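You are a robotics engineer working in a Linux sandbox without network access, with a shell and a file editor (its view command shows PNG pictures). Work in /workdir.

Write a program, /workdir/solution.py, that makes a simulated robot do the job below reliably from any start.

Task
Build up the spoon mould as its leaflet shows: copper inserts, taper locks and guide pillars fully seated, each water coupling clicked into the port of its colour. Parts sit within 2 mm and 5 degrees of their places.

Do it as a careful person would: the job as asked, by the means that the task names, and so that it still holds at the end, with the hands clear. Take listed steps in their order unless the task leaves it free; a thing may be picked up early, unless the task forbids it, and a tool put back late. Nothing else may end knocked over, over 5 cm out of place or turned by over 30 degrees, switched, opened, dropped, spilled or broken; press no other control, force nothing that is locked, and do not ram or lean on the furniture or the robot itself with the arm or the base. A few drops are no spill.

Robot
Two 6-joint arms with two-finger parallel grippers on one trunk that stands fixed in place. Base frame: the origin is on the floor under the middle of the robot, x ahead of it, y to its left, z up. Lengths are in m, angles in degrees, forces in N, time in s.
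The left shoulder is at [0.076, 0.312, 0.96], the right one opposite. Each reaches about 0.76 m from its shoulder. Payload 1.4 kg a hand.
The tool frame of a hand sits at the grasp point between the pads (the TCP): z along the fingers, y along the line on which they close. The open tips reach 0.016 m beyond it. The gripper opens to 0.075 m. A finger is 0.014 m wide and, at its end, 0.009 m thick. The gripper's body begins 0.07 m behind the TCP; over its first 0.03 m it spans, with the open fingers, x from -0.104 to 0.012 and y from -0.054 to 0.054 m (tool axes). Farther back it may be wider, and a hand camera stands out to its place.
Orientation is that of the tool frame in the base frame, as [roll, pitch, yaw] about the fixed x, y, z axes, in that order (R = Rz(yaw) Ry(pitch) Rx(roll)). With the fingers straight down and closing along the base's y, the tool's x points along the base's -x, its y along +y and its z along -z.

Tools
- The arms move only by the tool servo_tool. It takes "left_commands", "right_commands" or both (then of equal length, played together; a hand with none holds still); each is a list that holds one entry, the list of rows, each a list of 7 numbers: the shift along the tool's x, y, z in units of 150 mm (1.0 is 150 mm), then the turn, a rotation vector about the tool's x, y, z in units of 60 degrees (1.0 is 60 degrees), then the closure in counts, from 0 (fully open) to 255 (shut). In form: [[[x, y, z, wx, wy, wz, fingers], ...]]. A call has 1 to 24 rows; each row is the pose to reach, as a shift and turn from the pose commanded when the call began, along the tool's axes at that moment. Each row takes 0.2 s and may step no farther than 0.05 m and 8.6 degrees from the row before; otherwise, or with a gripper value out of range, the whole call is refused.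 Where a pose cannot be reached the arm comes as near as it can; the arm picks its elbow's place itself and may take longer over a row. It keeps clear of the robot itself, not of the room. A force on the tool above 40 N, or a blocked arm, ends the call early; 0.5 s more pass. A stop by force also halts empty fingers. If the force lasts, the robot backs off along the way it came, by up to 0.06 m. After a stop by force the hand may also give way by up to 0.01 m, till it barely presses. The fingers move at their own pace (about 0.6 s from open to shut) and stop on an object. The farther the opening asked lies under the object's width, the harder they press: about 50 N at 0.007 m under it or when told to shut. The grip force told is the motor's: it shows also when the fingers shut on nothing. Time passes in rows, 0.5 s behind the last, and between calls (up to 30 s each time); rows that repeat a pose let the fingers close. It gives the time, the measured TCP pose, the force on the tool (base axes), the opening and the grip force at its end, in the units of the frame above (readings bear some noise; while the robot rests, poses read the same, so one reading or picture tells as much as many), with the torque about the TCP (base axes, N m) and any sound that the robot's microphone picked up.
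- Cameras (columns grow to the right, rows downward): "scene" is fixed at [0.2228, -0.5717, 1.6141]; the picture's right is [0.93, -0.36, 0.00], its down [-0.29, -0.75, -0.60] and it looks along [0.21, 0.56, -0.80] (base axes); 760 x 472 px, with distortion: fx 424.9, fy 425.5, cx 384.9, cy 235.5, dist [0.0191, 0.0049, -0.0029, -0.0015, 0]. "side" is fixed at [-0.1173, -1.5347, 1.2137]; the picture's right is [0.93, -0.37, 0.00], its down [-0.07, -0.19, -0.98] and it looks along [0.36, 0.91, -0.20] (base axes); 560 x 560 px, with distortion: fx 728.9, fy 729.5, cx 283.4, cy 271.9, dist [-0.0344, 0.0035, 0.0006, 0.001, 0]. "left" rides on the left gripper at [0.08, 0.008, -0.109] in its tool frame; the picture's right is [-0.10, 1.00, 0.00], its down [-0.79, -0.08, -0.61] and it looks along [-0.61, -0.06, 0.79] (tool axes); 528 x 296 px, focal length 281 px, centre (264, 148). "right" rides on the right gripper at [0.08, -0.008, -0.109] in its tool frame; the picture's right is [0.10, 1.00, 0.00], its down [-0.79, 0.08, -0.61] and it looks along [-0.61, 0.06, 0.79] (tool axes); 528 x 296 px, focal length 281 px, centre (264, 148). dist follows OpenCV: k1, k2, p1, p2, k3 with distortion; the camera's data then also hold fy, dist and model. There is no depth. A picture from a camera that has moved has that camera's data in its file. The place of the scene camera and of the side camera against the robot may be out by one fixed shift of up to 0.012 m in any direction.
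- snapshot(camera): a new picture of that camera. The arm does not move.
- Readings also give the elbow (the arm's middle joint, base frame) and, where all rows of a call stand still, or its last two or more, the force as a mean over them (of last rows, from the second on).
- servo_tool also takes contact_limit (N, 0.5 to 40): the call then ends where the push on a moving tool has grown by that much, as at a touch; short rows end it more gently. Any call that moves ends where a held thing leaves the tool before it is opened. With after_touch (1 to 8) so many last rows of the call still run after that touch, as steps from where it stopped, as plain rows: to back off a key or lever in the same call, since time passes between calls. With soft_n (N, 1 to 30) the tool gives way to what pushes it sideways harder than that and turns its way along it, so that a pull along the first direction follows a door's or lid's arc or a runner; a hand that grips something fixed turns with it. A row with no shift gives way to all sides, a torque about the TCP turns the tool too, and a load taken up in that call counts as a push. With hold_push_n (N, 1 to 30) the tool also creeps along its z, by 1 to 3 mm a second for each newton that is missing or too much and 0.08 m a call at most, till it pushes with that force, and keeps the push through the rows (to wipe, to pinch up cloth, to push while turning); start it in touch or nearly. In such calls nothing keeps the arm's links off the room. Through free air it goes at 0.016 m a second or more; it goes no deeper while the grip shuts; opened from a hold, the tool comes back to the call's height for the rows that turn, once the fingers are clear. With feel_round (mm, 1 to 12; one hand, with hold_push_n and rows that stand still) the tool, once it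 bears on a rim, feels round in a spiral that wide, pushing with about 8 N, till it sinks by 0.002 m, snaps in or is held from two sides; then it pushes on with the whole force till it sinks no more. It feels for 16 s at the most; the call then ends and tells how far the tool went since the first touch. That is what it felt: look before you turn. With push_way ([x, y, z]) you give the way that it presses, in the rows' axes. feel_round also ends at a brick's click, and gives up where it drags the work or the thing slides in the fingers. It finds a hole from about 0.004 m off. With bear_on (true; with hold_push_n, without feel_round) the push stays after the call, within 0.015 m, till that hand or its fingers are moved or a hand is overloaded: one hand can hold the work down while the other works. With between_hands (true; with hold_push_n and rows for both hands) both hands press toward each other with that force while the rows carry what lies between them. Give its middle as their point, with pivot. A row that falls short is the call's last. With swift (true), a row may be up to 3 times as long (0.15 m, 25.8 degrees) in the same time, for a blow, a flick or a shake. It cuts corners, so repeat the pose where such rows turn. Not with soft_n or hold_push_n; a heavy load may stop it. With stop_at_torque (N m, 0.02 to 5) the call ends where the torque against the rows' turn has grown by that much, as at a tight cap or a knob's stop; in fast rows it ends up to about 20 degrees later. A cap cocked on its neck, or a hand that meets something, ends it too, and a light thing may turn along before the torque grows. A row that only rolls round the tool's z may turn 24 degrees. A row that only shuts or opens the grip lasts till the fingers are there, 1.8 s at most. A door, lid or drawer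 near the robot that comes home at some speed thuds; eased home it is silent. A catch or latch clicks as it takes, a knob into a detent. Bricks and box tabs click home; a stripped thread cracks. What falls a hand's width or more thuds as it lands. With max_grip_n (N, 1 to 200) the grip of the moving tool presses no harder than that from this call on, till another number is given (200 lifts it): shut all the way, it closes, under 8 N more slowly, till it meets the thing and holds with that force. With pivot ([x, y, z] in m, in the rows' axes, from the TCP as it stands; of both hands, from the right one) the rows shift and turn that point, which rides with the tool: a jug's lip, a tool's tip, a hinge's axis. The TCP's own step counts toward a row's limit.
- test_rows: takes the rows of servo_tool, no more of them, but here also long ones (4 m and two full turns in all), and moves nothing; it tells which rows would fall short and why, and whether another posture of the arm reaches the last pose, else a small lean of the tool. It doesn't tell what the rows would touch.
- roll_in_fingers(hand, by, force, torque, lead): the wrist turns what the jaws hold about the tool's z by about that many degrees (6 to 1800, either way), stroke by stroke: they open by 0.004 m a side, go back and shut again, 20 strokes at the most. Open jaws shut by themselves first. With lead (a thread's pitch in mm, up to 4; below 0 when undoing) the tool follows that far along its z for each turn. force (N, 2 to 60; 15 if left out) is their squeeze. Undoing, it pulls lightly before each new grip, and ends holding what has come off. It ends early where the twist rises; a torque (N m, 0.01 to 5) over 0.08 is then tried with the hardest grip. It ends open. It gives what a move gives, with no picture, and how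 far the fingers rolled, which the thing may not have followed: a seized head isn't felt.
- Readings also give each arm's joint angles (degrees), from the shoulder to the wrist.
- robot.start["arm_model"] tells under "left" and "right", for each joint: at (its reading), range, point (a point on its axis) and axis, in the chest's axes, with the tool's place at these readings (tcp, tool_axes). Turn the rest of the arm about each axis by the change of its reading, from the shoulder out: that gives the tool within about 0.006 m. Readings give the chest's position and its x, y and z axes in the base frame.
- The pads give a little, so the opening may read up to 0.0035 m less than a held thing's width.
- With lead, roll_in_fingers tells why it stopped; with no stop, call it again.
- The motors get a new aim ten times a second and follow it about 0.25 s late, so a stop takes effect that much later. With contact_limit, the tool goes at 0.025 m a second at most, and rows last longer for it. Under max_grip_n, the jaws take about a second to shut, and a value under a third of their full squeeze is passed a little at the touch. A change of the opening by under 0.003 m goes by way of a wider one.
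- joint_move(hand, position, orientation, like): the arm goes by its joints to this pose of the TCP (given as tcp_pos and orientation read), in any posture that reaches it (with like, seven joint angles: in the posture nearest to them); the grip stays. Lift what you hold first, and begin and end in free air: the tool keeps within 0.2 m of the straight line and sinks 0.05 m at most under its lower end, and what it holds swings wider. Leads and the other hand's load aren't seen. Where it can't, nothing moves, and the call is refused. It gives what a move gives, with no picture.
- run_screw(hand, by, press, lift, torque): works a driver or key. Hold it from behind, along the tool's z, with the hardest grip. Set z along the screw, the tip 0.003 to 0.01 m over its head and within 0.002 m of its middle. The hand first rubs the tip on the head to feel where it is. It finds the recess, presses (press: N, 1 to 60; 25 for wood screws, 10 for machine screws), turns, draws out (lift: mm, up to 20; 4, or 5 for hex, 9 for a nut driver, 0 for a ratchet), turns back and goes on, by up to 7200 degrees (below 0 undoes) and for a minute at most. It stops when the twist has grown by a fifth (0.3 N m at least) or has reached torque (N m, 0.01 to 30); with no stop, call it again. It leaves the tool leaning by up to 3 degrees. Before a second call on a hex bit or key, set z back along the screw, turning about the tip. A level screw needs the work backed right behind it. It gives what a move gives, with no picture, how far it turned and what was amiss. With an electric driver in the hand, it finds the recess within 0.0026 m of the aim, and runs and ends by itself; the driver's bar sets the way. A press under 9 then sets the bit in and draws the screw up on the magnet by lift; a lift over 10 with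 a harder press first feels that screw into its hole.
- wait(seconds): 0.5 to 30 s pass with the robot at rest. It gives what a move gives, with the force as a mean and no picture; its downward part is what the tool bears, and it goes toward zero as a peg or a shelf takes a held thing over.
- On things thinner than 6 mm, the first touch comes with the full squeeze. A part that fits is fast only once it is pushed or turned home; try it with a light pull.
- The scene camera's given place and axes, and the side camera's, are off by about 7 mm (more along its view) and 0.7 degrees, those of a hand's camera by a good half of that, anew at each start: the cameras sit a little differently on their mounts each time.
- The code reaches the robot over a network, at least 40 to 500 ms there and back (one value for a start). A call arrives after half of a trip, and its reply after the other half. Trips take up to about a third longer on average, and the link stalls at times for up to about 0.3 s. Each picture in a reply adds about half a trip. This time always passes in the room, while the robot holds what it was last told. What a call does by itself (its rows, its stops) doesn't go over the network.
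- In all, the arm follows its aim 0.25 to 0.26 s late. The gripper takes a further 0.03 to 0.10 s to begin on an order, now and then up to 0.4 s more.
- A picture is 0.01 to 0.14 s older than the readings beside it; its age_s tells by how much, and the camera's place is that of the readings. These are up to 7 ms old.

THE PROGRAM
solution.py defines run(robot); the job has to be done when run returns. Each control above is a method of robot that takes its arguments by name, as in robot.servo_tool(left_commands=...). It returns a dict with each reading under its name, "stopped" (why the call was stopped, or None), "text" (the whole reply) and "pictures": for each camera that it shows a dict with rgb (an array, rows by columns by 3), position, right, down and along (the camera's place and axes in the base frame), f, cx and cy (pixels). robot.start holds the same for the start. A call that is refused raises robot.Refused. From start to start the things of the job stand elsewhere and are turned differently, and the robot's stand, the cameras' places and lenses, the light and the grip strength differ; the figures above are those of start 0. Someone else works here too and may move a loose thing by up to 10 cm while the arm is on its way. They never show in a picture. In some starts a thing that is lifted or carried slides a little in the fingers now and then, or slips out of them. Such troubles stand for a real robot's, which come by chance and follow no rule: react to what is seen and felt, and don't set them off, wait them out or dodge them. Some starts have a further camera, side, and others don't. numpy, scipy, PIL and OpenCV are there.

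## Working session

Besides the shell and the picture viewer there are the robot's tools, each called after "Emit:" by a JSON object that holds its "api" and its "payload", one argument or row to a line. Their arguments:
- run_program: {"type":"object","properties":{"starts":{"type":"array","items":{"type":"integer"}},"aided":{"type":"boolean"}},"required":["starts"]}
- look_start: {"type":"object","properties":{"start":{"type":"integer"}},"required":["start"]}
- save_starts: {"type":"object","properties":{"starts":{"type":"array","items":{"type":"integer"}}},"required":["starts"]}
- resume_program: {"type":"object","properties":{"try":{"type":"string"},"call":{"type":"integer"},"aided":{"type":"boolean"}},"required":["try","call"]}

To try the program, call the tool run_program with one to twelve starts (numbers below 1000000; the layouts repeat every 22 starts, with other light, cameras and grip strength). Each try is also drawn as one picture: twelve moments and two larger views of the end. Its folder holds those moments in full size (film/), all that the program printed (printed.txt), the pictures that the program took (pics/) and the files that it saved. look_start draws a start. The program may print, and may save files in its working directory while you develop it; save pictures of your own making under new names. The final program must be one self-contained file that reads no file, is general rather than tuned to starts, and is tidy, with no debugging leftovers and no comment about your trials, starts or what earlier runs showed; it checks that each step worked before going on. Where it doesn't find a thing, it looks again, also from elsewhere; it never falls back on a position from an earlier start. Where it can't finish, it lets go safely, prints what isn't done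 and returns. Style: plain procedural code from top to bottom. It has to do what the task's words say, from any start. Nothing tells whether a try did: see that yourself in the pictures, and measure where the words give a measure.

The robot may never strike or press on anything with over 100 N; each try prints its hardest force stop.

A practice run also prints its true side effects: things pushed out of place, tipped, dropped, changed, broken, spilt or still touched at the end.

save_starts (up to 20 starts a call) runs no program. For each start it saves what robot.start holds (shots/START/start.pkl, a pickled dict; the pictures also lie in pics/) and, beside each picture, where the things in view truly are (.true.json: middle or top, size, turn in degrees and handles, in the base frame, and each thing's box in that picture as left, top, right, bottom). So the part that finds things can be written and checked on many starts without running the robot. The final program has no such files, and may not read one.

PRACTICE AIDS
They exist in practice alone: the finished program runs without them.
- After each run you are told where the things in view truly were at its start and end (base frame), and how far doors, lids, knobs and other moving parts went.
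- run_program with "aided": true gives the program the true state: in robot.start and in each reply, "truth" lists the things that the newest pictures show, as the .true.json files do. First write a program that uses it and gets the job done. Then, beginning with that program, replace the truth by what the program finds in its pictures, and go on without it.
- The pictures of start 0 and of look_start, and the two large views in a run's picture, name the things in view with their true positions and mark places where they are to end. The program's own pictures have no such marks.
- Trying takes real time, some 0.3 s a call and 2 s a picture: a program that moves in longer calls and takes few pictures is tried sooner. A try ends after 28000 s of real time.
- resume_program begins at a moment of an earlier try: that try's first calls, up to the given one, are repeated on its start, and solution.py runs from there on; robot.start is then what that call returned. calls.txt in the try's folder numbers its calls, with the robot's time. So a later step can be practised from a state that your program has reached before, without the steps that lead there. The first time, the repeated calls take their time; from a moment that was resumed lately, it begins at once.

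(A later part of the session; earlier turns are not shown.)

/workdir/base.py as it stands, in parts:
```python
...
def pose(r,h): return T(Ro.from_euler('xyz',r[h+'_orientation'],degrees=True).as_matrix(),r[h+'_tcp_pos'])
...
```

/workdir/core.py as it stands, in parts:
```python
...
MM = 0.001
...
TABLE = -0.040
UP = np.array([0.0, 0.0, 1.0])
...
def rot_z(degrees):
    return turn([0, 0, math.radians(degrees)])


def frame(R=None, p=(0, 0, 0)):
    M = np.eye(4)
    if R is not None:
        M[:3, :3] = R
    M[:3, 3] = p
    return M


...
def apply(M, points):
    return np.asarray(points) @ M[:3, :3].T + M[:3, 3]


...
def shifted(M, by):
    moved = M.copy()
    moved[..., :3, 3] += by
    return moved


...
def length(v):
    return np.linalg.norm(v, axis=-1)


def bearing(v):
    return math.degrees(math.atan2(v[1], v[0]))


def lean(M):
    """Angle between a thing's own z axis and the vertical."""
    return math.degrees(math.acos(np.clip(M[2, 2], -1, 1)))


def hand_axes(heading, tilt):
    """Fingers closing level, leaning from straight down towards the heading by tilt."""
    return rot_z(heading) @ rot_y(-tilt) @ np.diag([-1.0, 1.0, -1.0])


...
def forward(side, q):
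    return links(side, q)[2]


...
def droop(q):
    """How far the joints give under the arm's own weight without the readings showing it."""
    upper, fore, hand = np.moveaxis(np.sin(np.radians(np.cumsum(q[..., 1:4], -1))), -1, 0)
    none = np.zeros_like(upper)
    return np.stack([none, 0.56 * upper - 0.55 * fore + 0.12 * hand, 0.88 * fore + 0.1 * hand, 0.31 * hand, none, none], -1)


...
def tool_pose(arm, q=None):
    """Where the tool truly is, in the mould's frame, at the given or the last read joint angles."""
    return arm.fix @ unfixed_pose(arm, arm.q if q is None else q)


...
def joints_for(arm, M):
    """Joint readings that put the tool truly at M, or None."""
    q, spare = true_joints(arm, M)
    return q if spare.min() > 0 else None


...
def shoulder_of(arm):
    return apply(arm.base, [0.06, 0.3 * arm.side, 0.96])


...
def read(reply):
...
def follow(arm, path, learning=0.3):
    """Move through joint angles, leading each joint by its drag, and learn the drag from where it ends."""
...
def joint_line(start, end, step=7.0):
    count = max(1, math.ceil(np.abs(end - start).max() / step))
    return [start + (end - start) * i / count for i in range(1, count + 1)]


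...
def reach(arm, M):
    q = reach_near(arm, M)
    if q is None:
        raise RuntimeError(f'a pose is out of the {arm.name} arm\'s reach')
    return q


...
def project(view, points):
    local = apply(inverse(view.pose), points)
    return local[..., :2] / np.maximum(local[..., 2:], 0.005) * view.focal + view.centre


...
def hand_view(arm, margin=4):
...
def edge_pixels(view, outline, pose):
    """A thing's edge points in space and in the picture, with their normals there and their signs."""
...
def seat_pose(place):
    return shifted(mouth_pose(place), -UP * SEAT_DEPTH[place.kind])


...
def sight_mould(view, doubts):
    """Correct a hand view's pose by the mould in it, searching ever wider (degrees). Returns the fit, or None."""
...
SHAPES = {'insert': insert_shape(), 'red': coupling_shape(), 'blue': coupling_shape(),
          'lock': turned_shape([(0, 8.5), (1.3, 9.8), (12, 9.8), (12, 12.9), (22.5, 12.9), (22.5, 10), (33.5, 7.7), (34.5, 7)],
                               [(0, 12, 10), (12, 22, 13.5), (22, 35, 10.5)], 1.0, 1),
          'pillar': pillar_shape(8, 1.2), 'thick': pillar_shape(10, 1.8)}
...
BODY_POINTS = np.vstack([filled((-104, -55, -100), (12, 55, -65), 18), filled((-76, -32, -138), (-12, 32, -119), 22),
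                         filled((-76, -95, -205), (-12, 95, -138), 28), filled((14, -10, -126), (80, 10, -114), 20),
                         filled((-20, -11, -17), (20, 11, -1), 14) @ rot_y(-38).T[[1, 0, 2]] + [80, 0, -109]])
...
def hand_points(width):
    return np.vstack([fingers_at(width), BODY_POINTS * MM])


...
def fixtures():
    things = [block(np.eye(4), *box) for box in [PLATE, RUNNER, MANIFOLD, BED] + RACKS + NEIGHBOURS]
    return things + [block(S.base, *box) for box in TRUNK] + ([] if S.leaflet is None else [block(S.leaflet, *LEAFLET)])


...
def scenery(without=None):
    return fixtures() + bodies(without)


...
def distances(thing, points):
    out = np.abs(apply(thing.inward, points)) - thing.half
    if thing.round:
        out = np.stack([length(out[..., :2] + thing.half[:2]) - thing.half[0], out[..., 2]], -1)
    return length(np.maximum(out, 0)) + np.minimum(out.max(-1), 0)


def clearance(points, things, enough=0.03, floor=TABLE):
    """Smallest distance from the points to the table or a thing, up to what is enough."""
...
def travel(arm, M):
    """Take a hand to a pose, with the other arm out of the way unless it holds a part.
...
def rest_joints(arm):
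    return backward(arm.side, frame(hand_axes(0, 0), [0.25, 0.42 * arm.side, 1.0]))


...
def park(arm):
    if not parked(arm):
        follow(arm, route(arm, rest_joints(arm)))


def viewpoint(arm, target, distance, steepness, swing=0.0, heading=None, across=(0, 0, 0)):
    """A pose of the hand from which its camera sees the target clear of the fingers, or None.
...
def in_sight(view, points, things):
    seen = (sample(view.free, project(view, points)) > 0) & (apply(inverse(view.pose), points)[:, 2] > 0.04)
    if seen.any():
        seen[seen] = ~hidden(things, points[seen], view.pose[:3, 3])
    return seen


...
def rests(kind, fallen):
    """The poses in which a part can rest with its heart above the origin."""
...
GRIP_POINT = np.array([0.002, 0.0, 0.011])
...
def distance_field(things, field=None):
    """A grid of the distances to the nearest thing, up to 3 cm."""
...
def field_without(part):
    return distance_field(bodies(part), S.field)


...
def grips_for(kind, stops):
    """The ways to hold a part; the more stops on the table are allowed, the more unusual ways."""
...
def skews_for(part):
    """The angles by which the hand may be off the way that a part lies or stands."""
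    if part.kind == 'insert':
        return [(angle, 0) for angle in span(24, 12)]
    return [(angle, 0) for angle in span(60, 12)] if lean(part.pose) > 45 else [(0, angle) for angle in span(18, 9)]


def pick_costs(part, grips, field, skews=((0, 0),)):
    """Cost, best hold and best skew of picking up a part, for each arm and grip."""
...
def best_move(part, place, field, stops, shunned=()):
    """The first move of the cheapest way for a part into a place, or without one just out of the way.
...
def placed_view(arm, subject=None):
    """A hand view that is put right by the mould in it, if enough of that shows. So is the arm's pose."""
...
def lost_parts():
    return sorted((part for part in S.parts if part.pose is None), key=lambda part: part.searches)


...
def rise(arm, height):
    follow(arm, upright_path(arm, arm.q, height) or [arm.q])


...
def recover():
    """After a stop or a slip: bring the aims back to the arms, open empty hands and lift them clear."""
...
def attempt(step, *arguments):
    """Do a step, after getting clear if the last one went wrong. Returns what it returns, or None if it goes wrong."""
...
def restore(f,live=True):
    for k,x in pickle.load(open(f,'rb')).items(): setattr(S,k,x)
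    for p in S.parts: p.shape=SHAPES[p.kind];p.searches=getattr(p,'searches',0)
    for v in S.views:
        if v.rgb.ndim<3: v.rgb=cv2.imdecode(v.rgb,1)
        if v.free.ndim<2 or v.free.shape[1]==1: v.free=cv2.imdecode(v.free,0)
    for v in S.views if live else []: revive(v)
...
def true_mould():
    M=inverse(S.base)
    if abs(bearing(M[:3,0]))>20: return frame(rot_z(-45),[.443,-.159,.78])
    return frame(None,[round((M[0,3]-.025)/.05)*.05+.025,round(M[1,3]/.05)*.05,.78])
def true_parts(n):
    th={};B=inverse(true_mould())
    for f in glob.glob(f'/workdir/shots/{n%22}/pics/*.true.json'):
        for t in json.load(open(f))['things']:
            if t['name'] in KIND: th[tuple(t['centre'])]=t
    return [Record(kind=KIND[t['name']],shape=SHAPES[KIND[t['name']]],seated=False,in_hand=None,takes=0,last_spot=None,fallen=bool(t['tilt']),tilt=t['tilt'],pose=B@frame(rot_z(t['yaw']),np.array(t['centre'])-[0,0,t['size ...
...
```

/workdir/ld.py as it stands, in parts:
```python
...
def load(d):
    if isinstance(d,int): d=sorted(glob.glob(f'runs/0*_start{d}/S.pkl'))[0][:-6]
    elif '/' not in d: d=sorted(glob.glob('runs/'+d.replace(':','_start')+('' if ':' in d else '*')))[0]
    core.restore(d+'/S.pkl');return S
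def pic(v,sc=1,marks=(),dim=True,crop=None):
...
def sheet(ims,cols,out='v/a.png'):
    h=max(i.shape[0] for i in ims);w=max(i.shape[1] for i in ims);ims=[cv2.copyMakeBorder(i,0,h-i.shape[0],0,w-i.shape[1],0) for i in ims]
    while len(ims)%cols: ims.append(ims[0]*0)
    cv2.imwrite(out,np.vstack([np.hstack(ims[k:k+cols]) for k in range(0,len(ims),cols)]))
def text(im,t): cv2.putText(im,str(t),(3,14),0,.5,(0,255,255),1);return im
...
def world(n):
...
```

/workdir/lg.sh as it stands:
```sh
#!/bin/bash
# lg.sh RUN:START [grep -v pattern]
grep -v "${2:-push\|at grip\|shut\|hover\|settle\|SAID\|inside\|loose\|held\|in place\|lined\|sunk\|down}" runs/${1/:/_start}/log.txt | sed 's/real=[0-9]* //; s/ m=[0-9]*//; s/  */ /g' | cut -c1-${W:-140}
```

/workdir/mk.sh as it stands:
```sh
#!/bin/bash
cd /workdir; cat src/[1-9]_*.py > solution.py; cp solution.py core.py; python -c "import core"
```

```bash
cd /workdir && python - <<'E'
from ld import *
ims=[]
for run,vs in (('038:240',(30,31,33,34)),('038:241',(39,40,41,42))):
    S=load(run)
    c=np.array([-.02,.048 if '240' in run else -.049,.011])
    for i in vs:
        v=S.views[i];ims.append(text(pic(v,2.2,[],dim=False,crop=(project(v,c[None])[0],400,340)),f'{run} {i}'))
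sheet(ims,4)
E
W=150 ./lg.sh 038:240 "push\|at grip\|hover\|inside\|lined\|sunk\|gap?\|held 0\|loose\|stock" | awk '/^MOVE/{n++} n>=12' | head -30
```

```text
MOVE insert [-23.8 45. ] -> [-31. 47.] left 9.3 (0, 'held', [0, 0], 0.0, 7.3) [t=740 cpu=222 v=53]
 settle [1.4, 2.4, 0.7] down [ 7.5 -5.4 21.2] lean 3.4 depth 1
MOVE insert [-22.3 43.2] -> [-31. 47.] left 8.1 (0, 'held', [0, 0], 0.0, 6.1) [t=774 cpu=228 v=55]
 settle [2.5, 0.3] down [ 7.2 -2.5 21.1] lean 5.6 depth 2
MOVE insert [-24.2 41.9] -> [-31. 47.] left 8.7 (0, 'held', [0, 0], 0.0, 6.7) [t=805 cpu=231 v=57]
 settle [0.7, 1.0, 0.2] down [ 7.7 -2.4 21.3] lean 3.1 depth 2
MOVE insert [-22.9 44.9] -> [-31. 47.] left 9.7 (0, 'held', [0, 0], 0.0, 7.7) [t=837 cpu=235 v=59]
 settle [3.0, 2.7, 2.4, 2.3, 0.9, 0.2] down [ 9.2 -3.1 20.4] lean 4.2 depth 1
MOVE insert [-24.3 44.6] -> [-31. 47.] left 9.9 (0, 'held', [0, 0], 0.0, 7.9) [t=877 cpu=240 v=61]
 settle [3.2, 0.7, 0.3] down [ 5.6 -3. 20.3] lean 2.7 depth 6
MOVE insert [-22. 43.9] -> [-31. 47.] left 9.5 (0, 'held', [0, 0], 0.0, 7.5) [t=908 cpu=243 v=63]
MOVE insert [-24.7 45.2] -> [-190. -105.] left 12.0 (1, 'held', [0, 0], 0.0, 10.0) [t=924 cpu=246 v=65]
 down [-2.8 -1.7 -3.1] 0.13412365511139057 9.195423586106962e-05
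 down [-2.8 -1.7 -3.1]
MOVE insert [-192.1 -109.3] -> [-31. 47.] left 7.0 (0, (-90, 15.0, 24.3, 0), [0, 0], 0.0, 6.0) [t=942 cpu=261 v=67]
 shut 0.0615
 settle [0.4] down [ 9.9 -1.6 21.4] lean 4.6 depth 2
MOVE insert [-21.7 45.4] -> [-190. -210.] left 4.0 (1, 'held', [0, 0], 0.0, 4.0) [t=1006 cpu=272 v=70]
 down [ 0.7 -2.2 -0. ] 0.43937411132337845 2.5341405560638048e-05
 down [ 0.7 -2.2 -0. ]
MOVE insert [-189.5 -210.6] -> [-31. -47.] left 1.1 (0, (0, 15.0, 24.3, 0), [0, 0], 0.0, 0.1) [t=1030 cpu=275 v=72]
 shut 0.0375
 settle [4.7, 4.2, 3.3, 2.6, 1.1, 2.8, 2.1, 2.5, 2.6, 0.2] down [-1.2 0.4 -2.9] lean 0.7 depth 13
 in place 0.88 193 rise -0.5 lean 0.6 [ 0.3 -0.1] [True, True]
MOVE lock [-167.1 261.3] -> [72. 0.] left 1.0 (0, (0, 30.0, 18.5, 0), [0, 0], 0.0, 1.0) [t=1090 cpu=278 v=77]
 shut 0.0256
 settle [2.6, 1.8, 2.7, 0.5] down [ 0.2 -0.1 -1.5] lean 0.8 depth 11
 in place 0.98 56 rise 0.0 lean 0.1 [-0.1 0.2] [True]
MOVE lock [-54.7 268.5] -> [-72. 0.] left 0.6 (0, (0, 20.0, 18.5, 0), [0, 0], 0.0, 0.6) [t=1147 cpu=282 v=81]
 shut 0.0257
```

View /workdir/v/a.png

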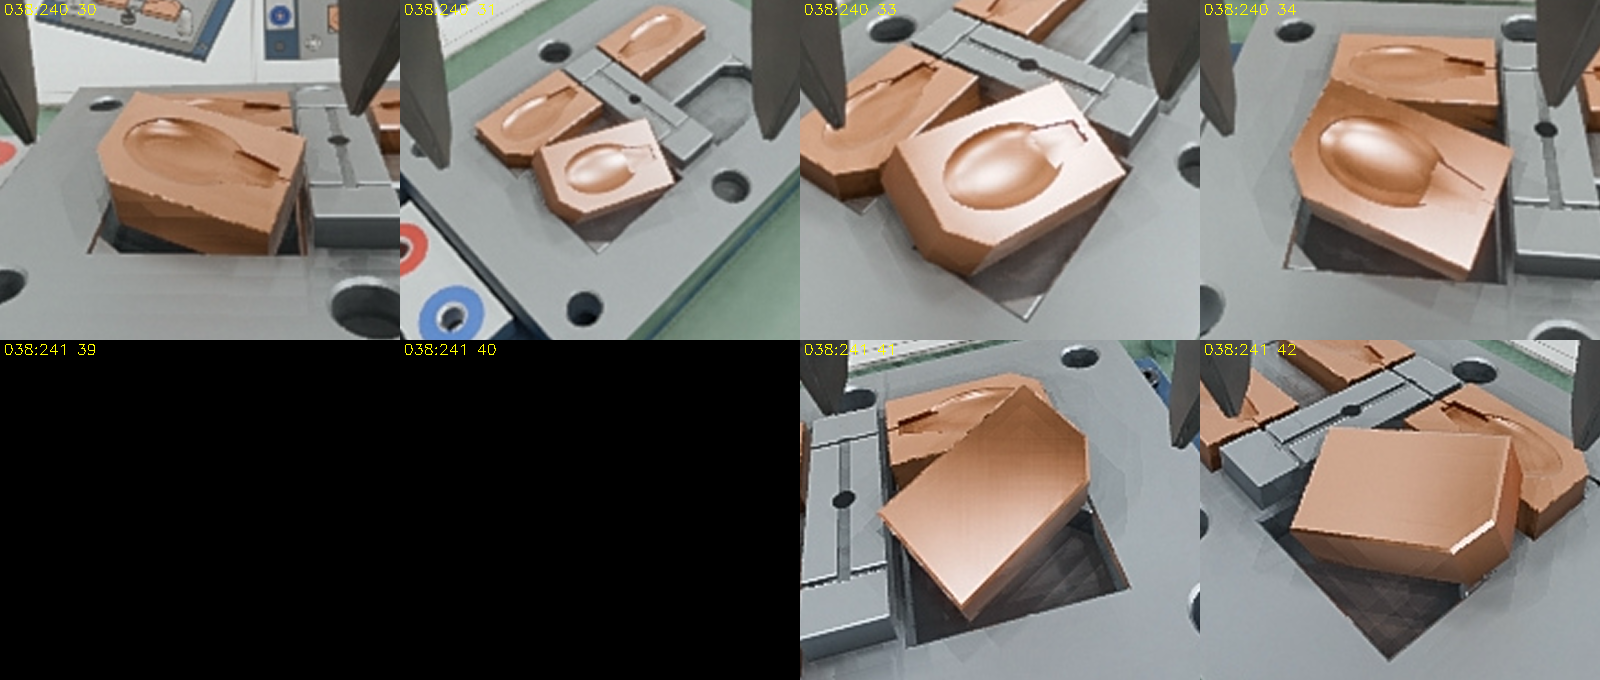

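```bash
cd /workdir && cat > t80.py <<'E'
from ld import *
S=load('038:241');S.field=distance_field(fixtures())
for a in S.arms: a.fix=np.eye(4);a.q=rest_joints(a)
p=[p for p in S.parts if p.kind=='insert' and not p.seated][0]
for o in S.parts:
    if o.kind!='insert': o.pose=frame(p=[1,1,0])
print(p.pose)
f=field_without(p);g=grips_for('insert',3);c,sp,sk=pick_costs(p,g,f,skews_for(p))
for i in np.argsort(c.min(0))[:10]: print(g[i].note,c[:,i],sk[:,i].tolist())
t=time.process_time();m=best_move(p,S.places[3],f,3);print(m.cost,getattr(m,'note',0),time.process_time()-t)
for P in rests('insert',True)[::24]:
    p.pose=shifted(P,[-.15,-.05,TABLE]);t=time.process_time();m=best_move(p,S.places[3],field_without(p),3);print(P[2,:3],m.cost,getattr(m,'note',0),time.process_time()-t)
E
python t80.py; W=150 ./lg.sh 038:232 "xxx" | awk '/^MOVE pillar \[ 79.8/{n=1} n' | head -32; python -c "import mujoco" 
```

```text
[[ 0.44 -0.79  0.43 -0.02]
 [-0.87 -0.5  -0.02 -0.05]
 [ 0.23 -0.37 -0.9   0.02]
 [ 0.    0.    0.    1.  ]]
(90, -180.0, 13, 0) [inf inf] [[-24, 0], [-24, 0]]
(-90, -180.0, 13, 0) [inf inf] [[-24, 0], [-24, 0]]
(90, -170.0, 13, 0) [inf inf] [[-24, 0], [-24, 0]]
(-90, -170.0, 13, 0) [inf inf] [[-24, 0], [-24, 0]]
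(90, -160.0, 13, 0) [inf inf] [[-24, 0], [-24, 0]]
(-90, -160.0, 13, 0) [inf inf] [[-24, 0], [-24, 0]]
(90, -150.0, 13, 0) [inf inf] [[-24, 0], [-24, 0]]
(-90, -150.0, 13, 0) [inf inf] [[-24, 0], [-24, 0]]
(90, -140.0, 13, 0) [inf inf] [[-24, 0], [-24, 0]]
(-90, -140.0, 13, 0) [inf inf] [[-24, 0], [-24, 0]]
inf 0 14.534363393
[0. 0. 1.] 1.1240699360714381 (0, (0, 50.0, 24.3, 0), [0, 0], 0.0, 1.1) 0.7814635400000007
[0. 1. 0.] 5.941884522394957 (1, (90, -40.0, 24.3, 0), [0, 0], 0.3, 5.7) 13.228647981000002
[ 0. -1.  0.] 5.977842701275987 (1, (-90, -40.0, 24.3, 0), [0, 0], 0.3, 5.7) 12.197081949000001
[ 0.  0. -1.] 6.004725858310108 (1, (180, -130.0, 13, 0), [0, 0], 0.6, 5.4) 12.965902211000007
[-1.  0.  0.] 5.277429029133058 (1, (0, 110.0, 13, 0), [0, 0], 0.0, 5.3) 9.911749698999998
[1. 0. 0.] 0.7529561178894096 (0, (0, -35.0, 24.3, 0), [0, 0], 0.0, 0.7) 0.8245881579999974
MOVE pillar [ 79.8 -149.6] -> [-66. 102.] right 8.4 (0, (0, 60.0, 64, 0), [0, 0], 6.4, 1.0) [t=1390 cpu=981 v=90]
 loose 0.79 0.79 89 0.98 [ 0.5 -0.9 -1.2] [False]
 lined [ 1.3 -0.7 1.4] [-0. -0. -0.2 0. 0.2 0.2] [ 1. 1. 1. -1. 1. 1.]
 lined [ 0.7 -0.3 1.8] [-0.1 -0.6 0.9 -0.7 -0.1 0. ] [ 1. 1. 1. -1. 1. 1.]
 sunk [-1. -0.4 2.3] [-0.1 -1. 1.5 -0.8 -0.1 0. ]
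 at grip [-0.9 -0.4 -0.6]
 shut 0.0147
 hover [ 1.4 3.7 14.7] True [ 0.2 -0. 0.1 -1.8 -1.4 1.5]
 held 0.75 78 [-0.1 -0. 0.1 1.4 0.3 1.4] 0.74 77 [-0.1 5. 0.1 -0.1 0.2 3.8]
 settle [3.3, 0.1] down [-0.2 -0.4 -1.9] lean 0.3 depth 26
 push 2 [ 0.5 0.6 -5. ] [0.5, 1.3, 2.0]
 push 3 [-0.2 1.6 -0.9] [1.0, 1.7, 5.4]
 held 0.78 56 [ 0.1 0. -0.1 -0.9 -0.1 1.5] 0.68 55 [ 0.2 5.9 -0.4 -1.1 -0.1 2.1]
 inside [ 1.7 1.4 -26.8] False
 in place 0.41 75 rise 19.4 lean 0.1 [ 0. -0.1] [True]
 in place 0.41 75 rise 19.4 lean 0.1 [ 0. -0.1] [True]
 in place 0.41 75 rise 19.4 lean 0.1 [ 0. -0.1] [True]
 stock pillar fallen=False merit 0.42 views 1 colour 0.55 at [-41.1 104.9 38.1] lean 0 [0.42]
 stock pillar fallen=True merit 0.54 views 1 colour 0.57 at [ 2.2 205.3 -26.3] lean 83 [0.54, 0.51]
 stock pillar fallen=True merit 0.52 views 1 colour 0.67 at [ 24.1 217.7 -9.8] lean 96 [0.52, 0.44]
 stock pillar fallen=True merit 0.46 views 1 colour 0.67 at [ 0. -58.6 13. ] lean 96 [0.46, 0.46]
 stock pillar fallen=True merit 0.45 views 2 colour 0.53 at [-14.8 4.7 21.3] lean 86 [0.45, 0.43]
 stock pillar fallen=True merit 0.45 views 2 colour 0.80 at [-3.8 51. 13.5] lean 96 [0.45, 0.44]
 examine pillar merit 0.43 views 3 colour 0.84 at [ 20.7 162.8 6.2] lean 81 [0.43, 0.42]
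 examine pillar merit 0.33 views 5 colour 0.58 at [ 23.2 211.9 -5.6] lean 100 [0.33, 0.25]
dev limit
END [t=1613 cpu=1103 v=101]
```

```bash
cd /workdir && cat > t81.py <<'E'
from ld import *
S=load('038:232');S.field=distance_field(fixtures())
ims=[]
for i in (91,92,93,94):
    v=S.views[i];P=seat_pose(S.places[10]);px=edge_pixels(v,SHAPES['pillar'].outline,P)[1]
    ims.append(text(pic(v,1.4,[(px,(255,0,0))],dim=True),f'{i} {v.arm.name}'))
sheet(ims,2)
for a in S.arms: a.fix=np.eye(4);a.q=rest_joints(a);a.held=None
p=lost_parts()[0];p.pose=P
for a in S.arms:
  for sw in (-20,30): print(a.name,sw,viewpoint(a,S.places[10].mouth*MM+UP*.01,.2,28,sw) is not None, length(shoulder_of(a)-S.places[10].mouth*MM))
E
python t81.py
```

```text
left -20 True 0.45930959350930006
left 30 True 0.45930959350930006
right -20 True 0.6293534411380151
right 30 True 0.6293534411380151
```

View /workdir/v/a.png

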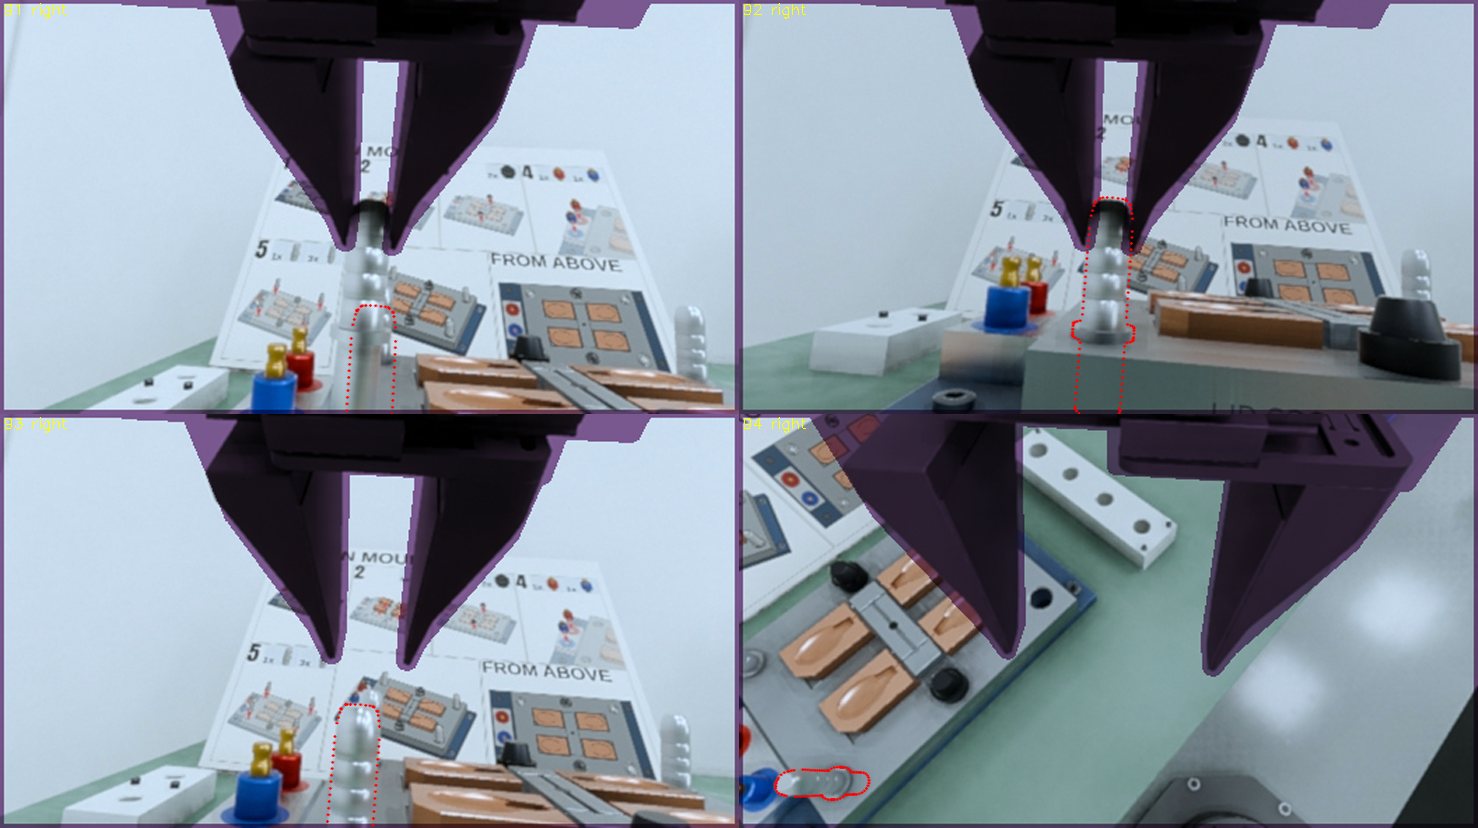

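```bash
cd /workdir && cat >> ld.py <<'E'
def at_view(run,i):
    S=load(run);S.field=distance_field(fixtures());st=pickle.loads(S.views[i].state)
    for p,(P,seated,ih) in zip(S.parts,st): p.pose,p.seated,p.in_hand=P,seated,None
    for pl in S.places:
        if pl.part is not None and not pl.part.seated: pl.part=None
    for p in S.parts:
        if p.seated: min(S.places,key=lambda pl:length(pl.mouth[:2]*MM-p.pose[:2,3])).part=p
    for a in S.arms: a.fix=np.eye(4);a.q=rest_joints(a);a.held=None
    S.failures=[]
    return S
E
cat > t82.py <<'E'
from ld import *
S=at_view('038:232',59)
c=np.array([.080,-.1826,-.0146]);ims=[]
for i in range(57,82):
    v=S.views[i]
    if in_sight(v,c[None],scenery())[0]: ims.append(text(pic(v,2,[],dim=True,crop=(project(v,c[None])[0],260,220)),f'{i} {length(v.pose[:3,3]-c):.2f} {bool(v.placed)}'))
sheet(ims[:18],6)
print([ (p.kind,p.last_spot) for p in lost_parts()])
E
python t82.py
```

```text
[('pillar', array([-0.07,  0.1 ,  0.  ]))]
```

View /workdir/v/a.png

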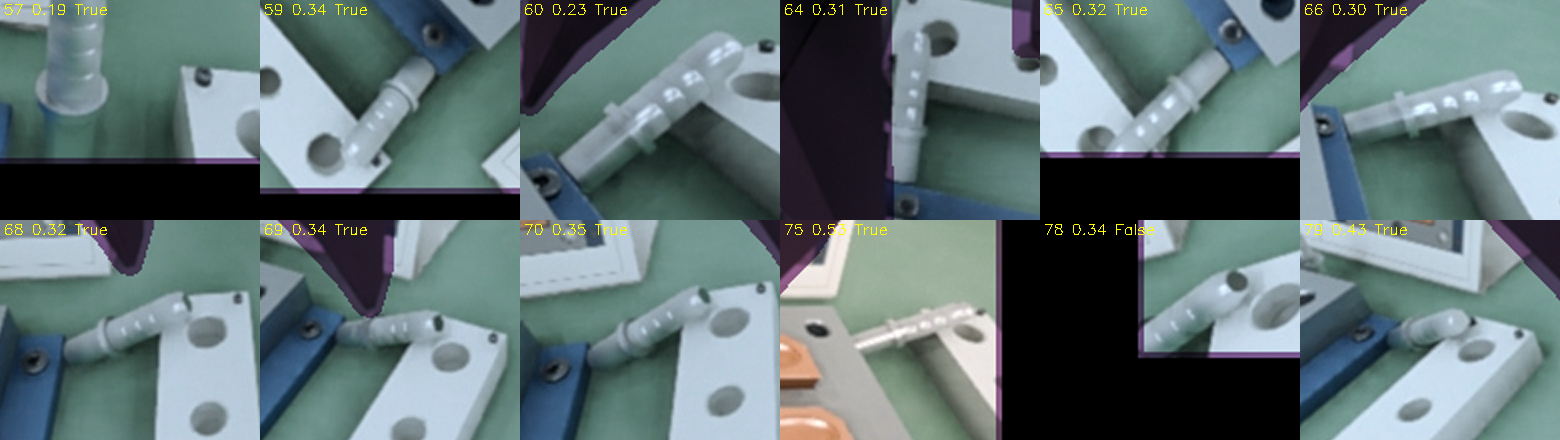

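```bash
cd /workdir && ls runs/038_start238 runs/038_start238/pics | tail -32 | tr '\n' ' '; sed -n '258,284p' runs/038_start238/calls.txt | tr '\n' ';'; python - <<'E'
import cv2,glob,numpy as np
f=sorted(glob.glob('/workdir/runs/038_start238/pics/*_left.png'))[-4:]
ims=[cv2.resize(cv2.imread(x)[::-1,::-1],None,fx=1.4,fy=1.4) for x in f]
cv2.imwrite('/workdir/v/a.png',np.vstack([np.hstack(ims[:2]),np.hstack(ims[2:])]));print(f)
E
```

```text
234_left.json 234_left.png 247_left.json 247_left.png 250_left.json 250_left.png 253_left.json 253_left.png 256_left.json 256_left.png 267_left.json 267_left.png 276_left.json 276_left.png 280_left.json 280_left.png 285_left.json 285_left.png 306_left.json 306_left.png 309_left.json 309_left.png 312_left.json 312_left.png 315_left.json 315_left.png 318_left.json 318_left.png 322_left.json 322_left.png 325_left.json 325_left.png 258 524.5 s servo_tool;259 525.6 s servo_tool;260 527.2 s servo_tool;261 528.4 s servo_tool;262 529.8 s servo_tool;263 552.7 s servo_tool;264 553.6 s joint_move;265 553.9 s snapshot;266 560.3 s servo_tool;267 561.2 s joint_move;268 561.5 s snapshot;269 564.4 s servo_tool;270 565.3 s joint_move;271 565.6 s snapshot;272 576.6 s servo_tool;273 577.6 s joint_move;274 577.8 s snapshot;275 581.0 s servo_tool;276 581.9 s joint_move;277 582.2 s snapshot;278 590.2 s servo_tool;279 591.2 s joint_move;280 591.5 s snapshot;281 594.3 s servo_tool;282 595.3 s joint_move;283 595.5 s snapshot;284 616.1 s servo_tool;['/workdir/runs/038_start238/pics/315_left.png', '/workdir/runs/038_start238/pics/318_left.png', '/workdir/runs/038_start238/pics/322_left.png', '/workdir/runs/038_start238/pics/325_left.png']
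```

View /workdir/v/a.png

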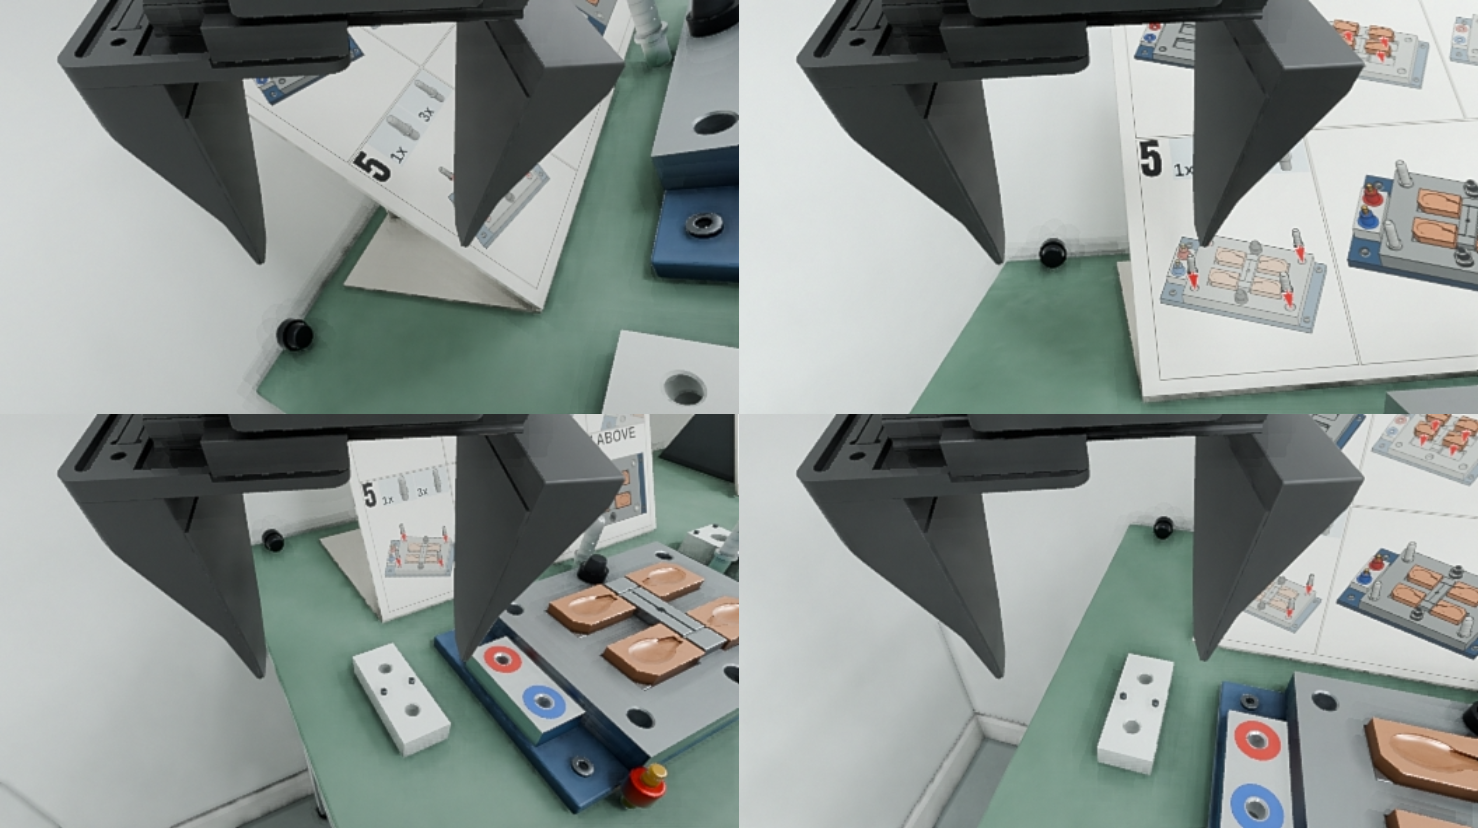

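```bash
cd /workdir && ls old | head -30; ls old/exp* bak/exp* 2>/dev/null; grep -n "leaflet" runs/038_start238/log.txt; sed -n '46,56p' runs/038_start238/calls.txt | tr '\n' ';'; cat > t83.py <<'E'
from ld import *
for n in (15,18):
    world(n)
    p=max([p for p in S.parts if p.kind=='lock'],key=lambda p:p.pose[0,3]);arm=min(S.arms,key=lambda a:length(shoulder_of(a)-p.pose[:3,3]))
    c=p.pose[:3,3];h0=bearing(c-shoulder_of(arm));print(n,arm.name,c,length((c-shoulder_of(arm))[:2]),h0,'leaflet',S.leaflet[:3,3])
    things=scenery(p)
    for sw in (-15,-7.5,0,7.5,15):
        out=[]
        for t in (55,57.5,60,62.5,65):
            for b in np.arange(8,-20,-1):
                H=frame(hand_axes(h0+sw,t),c+UP*.034+rot_z(h0+sw)[:,0]*b*MM)@frame(p=-GRIP_POINT)
                if joints_for(arm,H) is not None: break
            P=apply(H,BODY_POINTS*MM);k=min(range(len(things)),key=lambda i:distances(things[i],P).min())
            out.append(f't{t}: b{b} cl{clearance(P,things)/MM:.0f}/{k}')
        print('  ',sw,' | '.join(out))
E
python t83.py
```

```text
ba0.py
ba1.py
core1.py
exp15.py
exp16.py
fing0.py
fing1.py
fit0.py
kerr.py
kerr2.py
kin0.py
kp.py
m2.py
mont.py
src1
t1.py
t2.py
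t3.py
t3b.py
t3c.py
vis0.py
old/exp15.py
old/exp16.py
1:leaflet (array([2. , 0.1, 0. ]), 187) mould [0.6 0.1 0.8] [9, 8] [t=103 real=189 cpu=29 m=488 v=17]
46 90.9 s servo_tool;47 91.8 s joint_move;48 92.2 s snapshot;49 96.9 s servo_tool;50 97.9 s joint_move;51 98.3 s snapshot;52 102.4 s servo_tool;53 103.4 s joint_move;54 103.6 s snapshot;55 137.5 s servo_tool;56 143.3 s servo_tool;15 right [ 0.15  0.27 -0.04] 0.7341029696689322 63.107615827363986 leaflet [ 0.16  0.   -0.04]
   -15 t55: b-19 cl-8/2 | t57.5: b-19 cl-14/2 | t60: b-19 cl-14/2 | t62.5: b-19 cl-16/2 | t65: b-19 cl-14/2
   -7.5 t55: b-19 cl-9/0 | t57.5: b-19 cl-9/0 | t60: b-19 cl-9/0 | t62.5: b-19 cl-10/0 | t65: b-14 cl-11/2
   0 t55: b-19 cl-13/0 | t57.5: b-19 cl-12/0 | t60: b-19 cl-13/0 | t62.5: b-18 cl-13/0 | t65: b-12 cl-8/0
   7.5 t55: b-19 cl-12/0 | t57.5: b-19 cl-12/0 | t60: b-19 cl-12/0 | t62.5: b-19 cl-13/0 | t65: b-14 cl-9/0
   15 t55: b-19 cl2/0 | t57.5: b-19 cl2/0 | t60: b-19 cl1/12 | t62.5: b-19 cl-0/12 | t65: b-19 cl-1/12
18 left [ 0.21  0.25 -0.04] 0.709675123453883 0.029973860445548166 leaflet [ 0.15  0.   -0.04]
   -15 t55: b-19 cl21/5 | t57.5: b-11 cl18/5 | t60: b-4 cl13/5 | t62.5: b2 cl6/5 | t65: b8 cl-1/5
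   -7.5 t55: b-14 cl7/5 | t57.5: b-6 cl-0/5 | t60: b1 cl-4/5 | t62.5: b7 cl-5/5 | t65: b8 cl-5/5
   0 t55: b-12 cl7/5 | t57.5: b-5 cl-0/5 | t60: b2 cl-7/5 | t62.5: b8 cl-9/5 | t65: b8 cl-10/5
   7.5 t55: b-14 cl7/5 | t57.5: b-7 cl-0/5 | t60: b1 cl-7/5 | t62.5: b7 cl-9/5 | t65: b8 cl-10/5
   15 t55: b-19 cl7/5 | t57.5: b-12 cl-0/5 | t60: b-4 cl-7/5 | t62.5: b2 cl-9/5 | t65: b8 cl-10/5
```

```bash
cd /workdir && cat > t84.py <<'E'
from ld import *
for d in sorted(glob.glob('runs/03[5-8]_start*/S0.pkl'))+['v/surv15.pkl','v/surv18.pkl']+glob.glob('runs/0*_start169/S0.pkl'):
    core.restore(d,False);M=true_mould()
    print(d[5:17],*[(apply(M,shoulder_of(a))-[.06,.3*a.side,.96])/MM for a in S.arms],S.arms[0].offset,S.arms[1].offset)
E
python t84.py | cut -c1-150
```

```text
036_start188 [ 2.8  -0.53 -0.29] [-2.4   3.12  0.19] [ 0.75  0.66  0.19 -0.42  1.94  0.9 ] [ 0.37  0.3   0.64 -1.87  0.97 -0.92]
036_start193 [ 9.05 -1.91 -0.05] [13.2   1.02 -0.67] [0.64 0.69 0.58 0.89 2.09 3.54] [-1.09  0.41  0.91  1.61 -0.7   2.14]
036_start195 [ 5.23 -0.85 -1.01] [-10.39  -0.24  -0.9 ] [-0.18  0.5   0.44  0.1   1.08  2.06] [-0.23  0.43 -0.22 -2.83 -2.05 -0.47]
036_start196 [0.55 1.79 0.74] [-9.22 -0.21  0.55] [-0.17  0.78  0.14 -0.94 -1.18  0.89] [-0.79  0.57 -0.18 -2.76 -1.26  1.23]
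036_start197 [-6.08 -3.27  0.43] [-5.66 -1.37 -0.33] [ 0.47  0.28  0.55 -2.95  0.22 -3.92] [ 0.42  0.3   0.3  -2.23 -1.37  1.98]
036_start216 [22.43 -0.63 -2.47] [-3.85  1.08  0.26] [-0.97  0.22  0.88  3.82  0.39  1.79] [ 0.82 -0.1   0.92 -2.73  0.34  0.47]
037_start220 [14.4   5.09 -1.69] [10.72  0.8  -0.7 ] [-1.2   0.64  0.57  2.2  -2.9   3.54] [-0.26  0.69  0.65  1.18  0.45 -0.97]
037_start221 [11.31  0.22 -1.29] [19.    3.28  0.88] [ 0.17  1.16 -0.    2.11  0.36  2.16] [-0.17  0.77  0.96  2.8   0.66 -2.04]
037_start222 [ 8.01 -0.46 -1.03] [ 1.8  -0.68 -0.79] [ 0.16  0.42  0.21  0.94  0.65 -0.09] [-1.65  0.32  0.35 -0.62 -1.77 -0.49]
037_start223 [-2.97 -1.28 -1.76] [-3.92  2.17  0.22] [ 0.91  0.41  0.15 -1.56  0.88  0.71] [-0.43  0.53  0.22 -1.82  0.73  0.53]
037_start224 [16.52 -3.09 -1.61] [14.54 -4.07 -0.66] [ 0.93  0.47  0.26  2.94  2.41 -2.12] [-1.4   0.98  0.03  2.47 -1.9  -0.87]
037_start225 [ 5.29 -0.67  0.84] [16.51  1.46 -1.29] [-0.24  0.79  0.49 -0.16 -1.34 -2.26] [-0.39 -0.04  1.11  2.17  0.91  0.68]
037_start226 [-4.08  0.29 -0.42] [ 7.49  0.58 -0.48] [-0.16  0.36 -0.03 -1.76  0.35 -0.04] [0.37 0.48 0.81 0.15 0.98 0.11]
037_start227 [-6.02 -2.48 -1.11] [ 1.88  1.21 -0.11] [-0.14  0.22  0.21 -2.34 -0.16 -0.83] [ 0.98  0.7   0.43 -0.81  1.66  0.55]
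037_start228 [-1.75  0.19 -0.75] [1.97 2.07 0.43] [ 0.15  0.16  0.28 -1.43 -0.46  0.88] [-1.05  0.03  0.97 -1.16 -0.79 -2.  ]
038_start229 [14.33  3.01 -1.91] [13.3   2.76 -0.96] [-1.01  0.6   0.98  1.81 -3.09 -1.79] [-0.51 -0.31  0.85  1.71 -1.06  1.7 ]
038_start230 [ 7.95  0.7  -2.15] [12.38 -0.52  0.58] [-0.1   0.05  0.42  0.88  1.46  4.31] [-0.32  0.64  0.67  1.42  1.04  2.39]
038_start231 [-7.56 -1.89 -0.71] [ 5.69 -0.27 -0.13] [-0.49  0.57  0.43 -2.84 -1.95 -2.45] [-0.47  0.33  0.64 -0.04 -0.92  1.1 ]
038_start232 [ 2.12 -1.98 -0.75] [-2.64  2.64  1.22] [ 0.19  0.69  0.24 -0.48  2.01  0.81] [ 0.42  0.64  0.46 -1.9   0.98 -1.01]
038_start233 [-5.8  -1.87 -0.1 ] [13.87  0.22 -0.84] [ 0.26  0.71  0.26 -2.32  0.29  0.62] [-0.55  0.65  0.28  2.34 -0.2  -0.22]
038_start234 [ 2.22 -0.6  -1.47] [-8.05  4.07 -0.27] [ 0.14  0.25  0.42 -0.39 -0.53  0.24] [ 1.01  0.88 -0.08 -2.54  3.26  0.35]
038_start236 [ 7.55  2.65 -0.56] [-3.01  5.07  1.62] [ 0.31  0.61  0.66  0.23 -2.06  1.8 ] [ 0.69  0.29  0.09 -1.82  2.46 -2.85]
038_start237 [ 8.06 -2.01  0.21] [13.43  0.1  -0.63] [-0.03  0.91  0.46  0.87  2.18  2.92] [-1.31  0.52  0.96  1.56 -0.72  1.77]
038_start238 [21.45  0.67 -2.28] [-4.38  2.77 -0.07] [-0.17  0.12  0.9   3.65  0.34  1.6 ] [ 0.25 -0.33  0.78 -2.48  0.27  0.18]
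038_start239 [ 5.78 48.79 -0.55] [-9.84 49.79 -0.26] [-1.2   0.38  0.83 -0.18  1.14  2.53] [ 1.18  0.43 -0.28 -2.74 -1.97 -0.25]
038_start240 [ 1.02  1.79 -1.1 ] [-9.   -0.15 -0.45] [-1.26  0.37  0.22 -0.78 -1.26  0.53] [ 0.27  0.47 -0.02 -2.83 -1.31  1.23]
038_start241 [-6.57 -3.69  0.57] [-6.53 -1.98 -0.63] [ 0.06  0.36  0.45 -2.92  0.31 -3.46] [ 0.36  0.62  0.15 -2.3  -1.51  1.87]
v15.pkl [16.86  1.15 -2.52] [-17.75  -0.16   0.72] [-0.67  0.41  0.38  2.78 -1.27 -0.2 ] [-0.28  0.34  0.22 -5.86 -0.22 -0.17]
v18.pkl [20.32  1.63 -1.74] [-5.11  0.62 -0.94] [-0.22  0.63  0.45  3.58  0.16  2.04] [ 0.11  0.23  0.23 -2.25  0.36  0.29]
030_start169 [17.93  0.29 -2.81] [-19.12   0.44   1.16] [-1.66  0.26  0.66  2.91 -1.18 -0.18] [-0.14  0.36  0.27 -5.92 -0.17 -0.21]
```

```bash
cd /workdir && grep -n "leaflet" runs/030_start169/log.txt; sed -n '44,60p' runs/030_start169/calls.txt | tr '\n' ';'; cat > exp.py <<'E'
restore('/workdir/runs/030_start169/S0.pkl',False);S.views=[];S.log=[];S.field=distance_field(fixtures());S.failures=[];S.trouble=False
S.parts=true_parts(15)
for p in S.parts: p.doubts=0;p.searches=0;p.confirmed=False;p.width=0
read(S.robot.start)
for a in S.arms: a.aim=None
recover()
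arm=S.arms[1];S.caution=.03
lock=max([p for p in S.parts if p.kind=='lock'],key=lambda p:p.pose[0,3]);c=lock.pose[:3,3];h0=bearing(c-shoulder_of(arm));out=rot_z(h0)[:,0]
# true reach as the elbow straightens, by the mould in view
q=reach(arm,frame(hand_axes(h0,5),shoulder_of(arm)*[1,1,0]+out*.40+UP*.13));travel(arm,tool_pose(arm,q))
for e in (60,50,44,38,33,28,24,20,16):
    g=q.copy();g[2]=e;g[1]+=(q[2]-e)*.49;g[3]+=(q[2]-e)*.51
    try: follow(arm,joint_line(arm.q,g))
    except RuntimeError as t: print(t);break
    arm.fix=np.eye(4);v=hand_view(arm);pred=v.pose.copy();ok=sight_mould(v,(0,3,8))
    plain=arm.base@forward(-1,arm.q+arm.offset+droop(arm.q+arm.offset))@arm.wrist@arm.mount
    print(e,arm.q,bool(ok),'radial true',round((v.pose[:3,3]-shoulder_of(arm))@out/MM,1),'vs model',((v.pose-pred)[:3,3]@rot_z(h0))/MM,'vs no shortfall',((v.pose-plain)[:3,3]@rot_z(h0))/MM)
S.trouble=True;attempt(clear_hands)
# how low the camera goes over the free table
arm=S.arms[0];park(arm)
spot=None;best=0
for x in np.arange(-.05,.25,.02):
  for y in np.arange(.1,.4,.02):
    H=frame(hand_axes(bearing(np.array([x,y,0])-shoulder_of(arm)),72),[x,y,TABLE+.05]);qq=joints_for(arm,H)
    if qq is not None and qq[2]>50:
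        g=clearance(apply(H,hand_points(.075)),scenery(),.1,-1)
        if g>best: best,spot=g,H
print('spot',spot[:3,3],best)
travel(arm,shifted(spot,UP*.05));placed_view(arm)
for z in np.arange(.03,-.04,-.004):
    follow(arm,[reach(arm,shifted(spot,UP*z))],learning=0)
    M=tool_pose(arm);P=apply(M,BODY_POINTS*MM);k=P[:,2].argmin();f=[l for l in S.log if l[0]=='drive'][-1][4]
    print(round(z/MM),'tcp',round((M[2,3]-spot[2,3])/MM,1),'tilt',round(180-lean(M),1),'lowest',round((P[k,2]-TABLE)/MM,1),BODY_POINTS[k],f)
    if M[2,3]-spot[2,3]-z>.012: break
hand_view(arm);S.robot.snapshot(camera='scene');rise(arm,.05)
E
./mk.sh
```

```text
1:leaflet (array([1. , 0.2, 0. ]), 188) mould [ 0.5 -0.2  0.8] [8, 8] [t=168 real=339 cpu=97 m=481 v=17]
44 154.9 s joint_move;45 155.0 s snapshot;46 157.6 s servo_tool;47 158.5 s joint_move;48 158.6 s snapshot;49 162.2 s servo_tool;50 163.1 s joint_move;51 163.2 s snapshot;52 167.2 s servo_tool;53 168.0 s joint_move;54 168.1 s snapshot;55 202.2 s servo_tool;56 203.1 s joint_move;57 203.2 s snapshot;58 205.6 s servo_tool;59 207.5 s servo_tool;60 208.9 s servo_tool;
```

Emit:
{"api": "resume_program", "payload": {
  "try": "030_start169",
  "call": 54
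}}

```text
start 169: the program ran to its end; ended at 217 s after 42 calls; force stops 0; side effects: none; picture: runs/039_start169/film.png
truly, at the start (base frame, m): cavity insert middle [0.379, 0.028, 0.752], turned -152.0 degrees; cavity insert middle [0.489, 0.118, 0.752], turned -23.0 degrees; cavity insert middle [0.282, -0.105, 0.752], turned -31.0 degrees; cavity insert middle [0.322, -0.032, 0.752], turned 134.0 degrees; guide pillar middle [0.491, -0.282, 0.778], turned 53.0 degrees; guide pillar middle [0.424, -0.352, 0.778], turned 77.0 degrees; guide pillar middle [0.452, -0.002, 0.778], turned -70.0 degrees; thick guide pillar middle [0.403, -0.484, 0.778], turned -2.0 degrees; taper lock middle [0.57, 0.031, 0.757], turned 78.0 degrees; taper lock middle [0.74, -0.073, 0.757], turned -119.0 degrees; blue water coupling middle [0.647, -0.078, 0.763], turned 101.0 degrees; red water coupling middle [0.535, 0.073, 0.763], turned 57.0 degrees; blue hose plug middle [0.062, -0.399, 0.747], turned 135.0 degrees; yellow hose plug middle [0.034, -0.371, 0.747], turned 135.0 degrees; yellow hose plug middle [0.091, -0.427, 0.747], turned 135.0 degrees; mould leaflet middle [0.622, -0.336, 0.873], turned -135.0 degrees
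truly, at the end (base frame, m): cavity insert middle [0.379, 0.028, 0.752], turned -152.0 degrees; cavity insert middle [0.489, 0.118, 0.752], turned -23.0 degrees; cavity insert middle [0.282, -0.105, 0.752], turned -31.0 degrees; cavity insert middle [0.322, -0.032, 0.752], turned 134.0 degrees; guide pillar middle [0.491, -0.282, 0.778], turned 53.0 degrees; guide pillar middle [0.424, -0.352, 0.778], turned 77.0 degrees; guide pillar middle [0.452, -0.002, 0.778], turned -70.0 degrees; thick guide pillar middle [0.403, -0.484, 0.778], turned -2.0 degrees; taper lock middle [0.57, 0.031, 0.757], turned 78.0 degrees; taper lock middle [0.74, -0.073, 0.757], turned -119.0 degrees; blue water coupling middle [0.647, -0.078, 0.763], turned 101.0 degrees; red water coupling middle [0.535, 0.073, 0.763], turned 57.0 degrees; yellow hose plug middle [0.091, -0.427, 0.747], turned 135.0 degrees; blue hose plug middle [0.062, -0.399, 0.747], turned 135.0 degrees; yellow hose plug middle [0.034, -0.371, 0.747], turned 135.0 degrees; mould leaflet middle [0.622, -0.336, 0.873], turned -135.0 degrees

-38 tcp -39.3 tilt 71.5 lowest -46.7 [  99.1   20.  -115.6] [-12.5, 3.3, 5.5]
END [t=217 real=221 cpu=5 m=153 v=5]
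```

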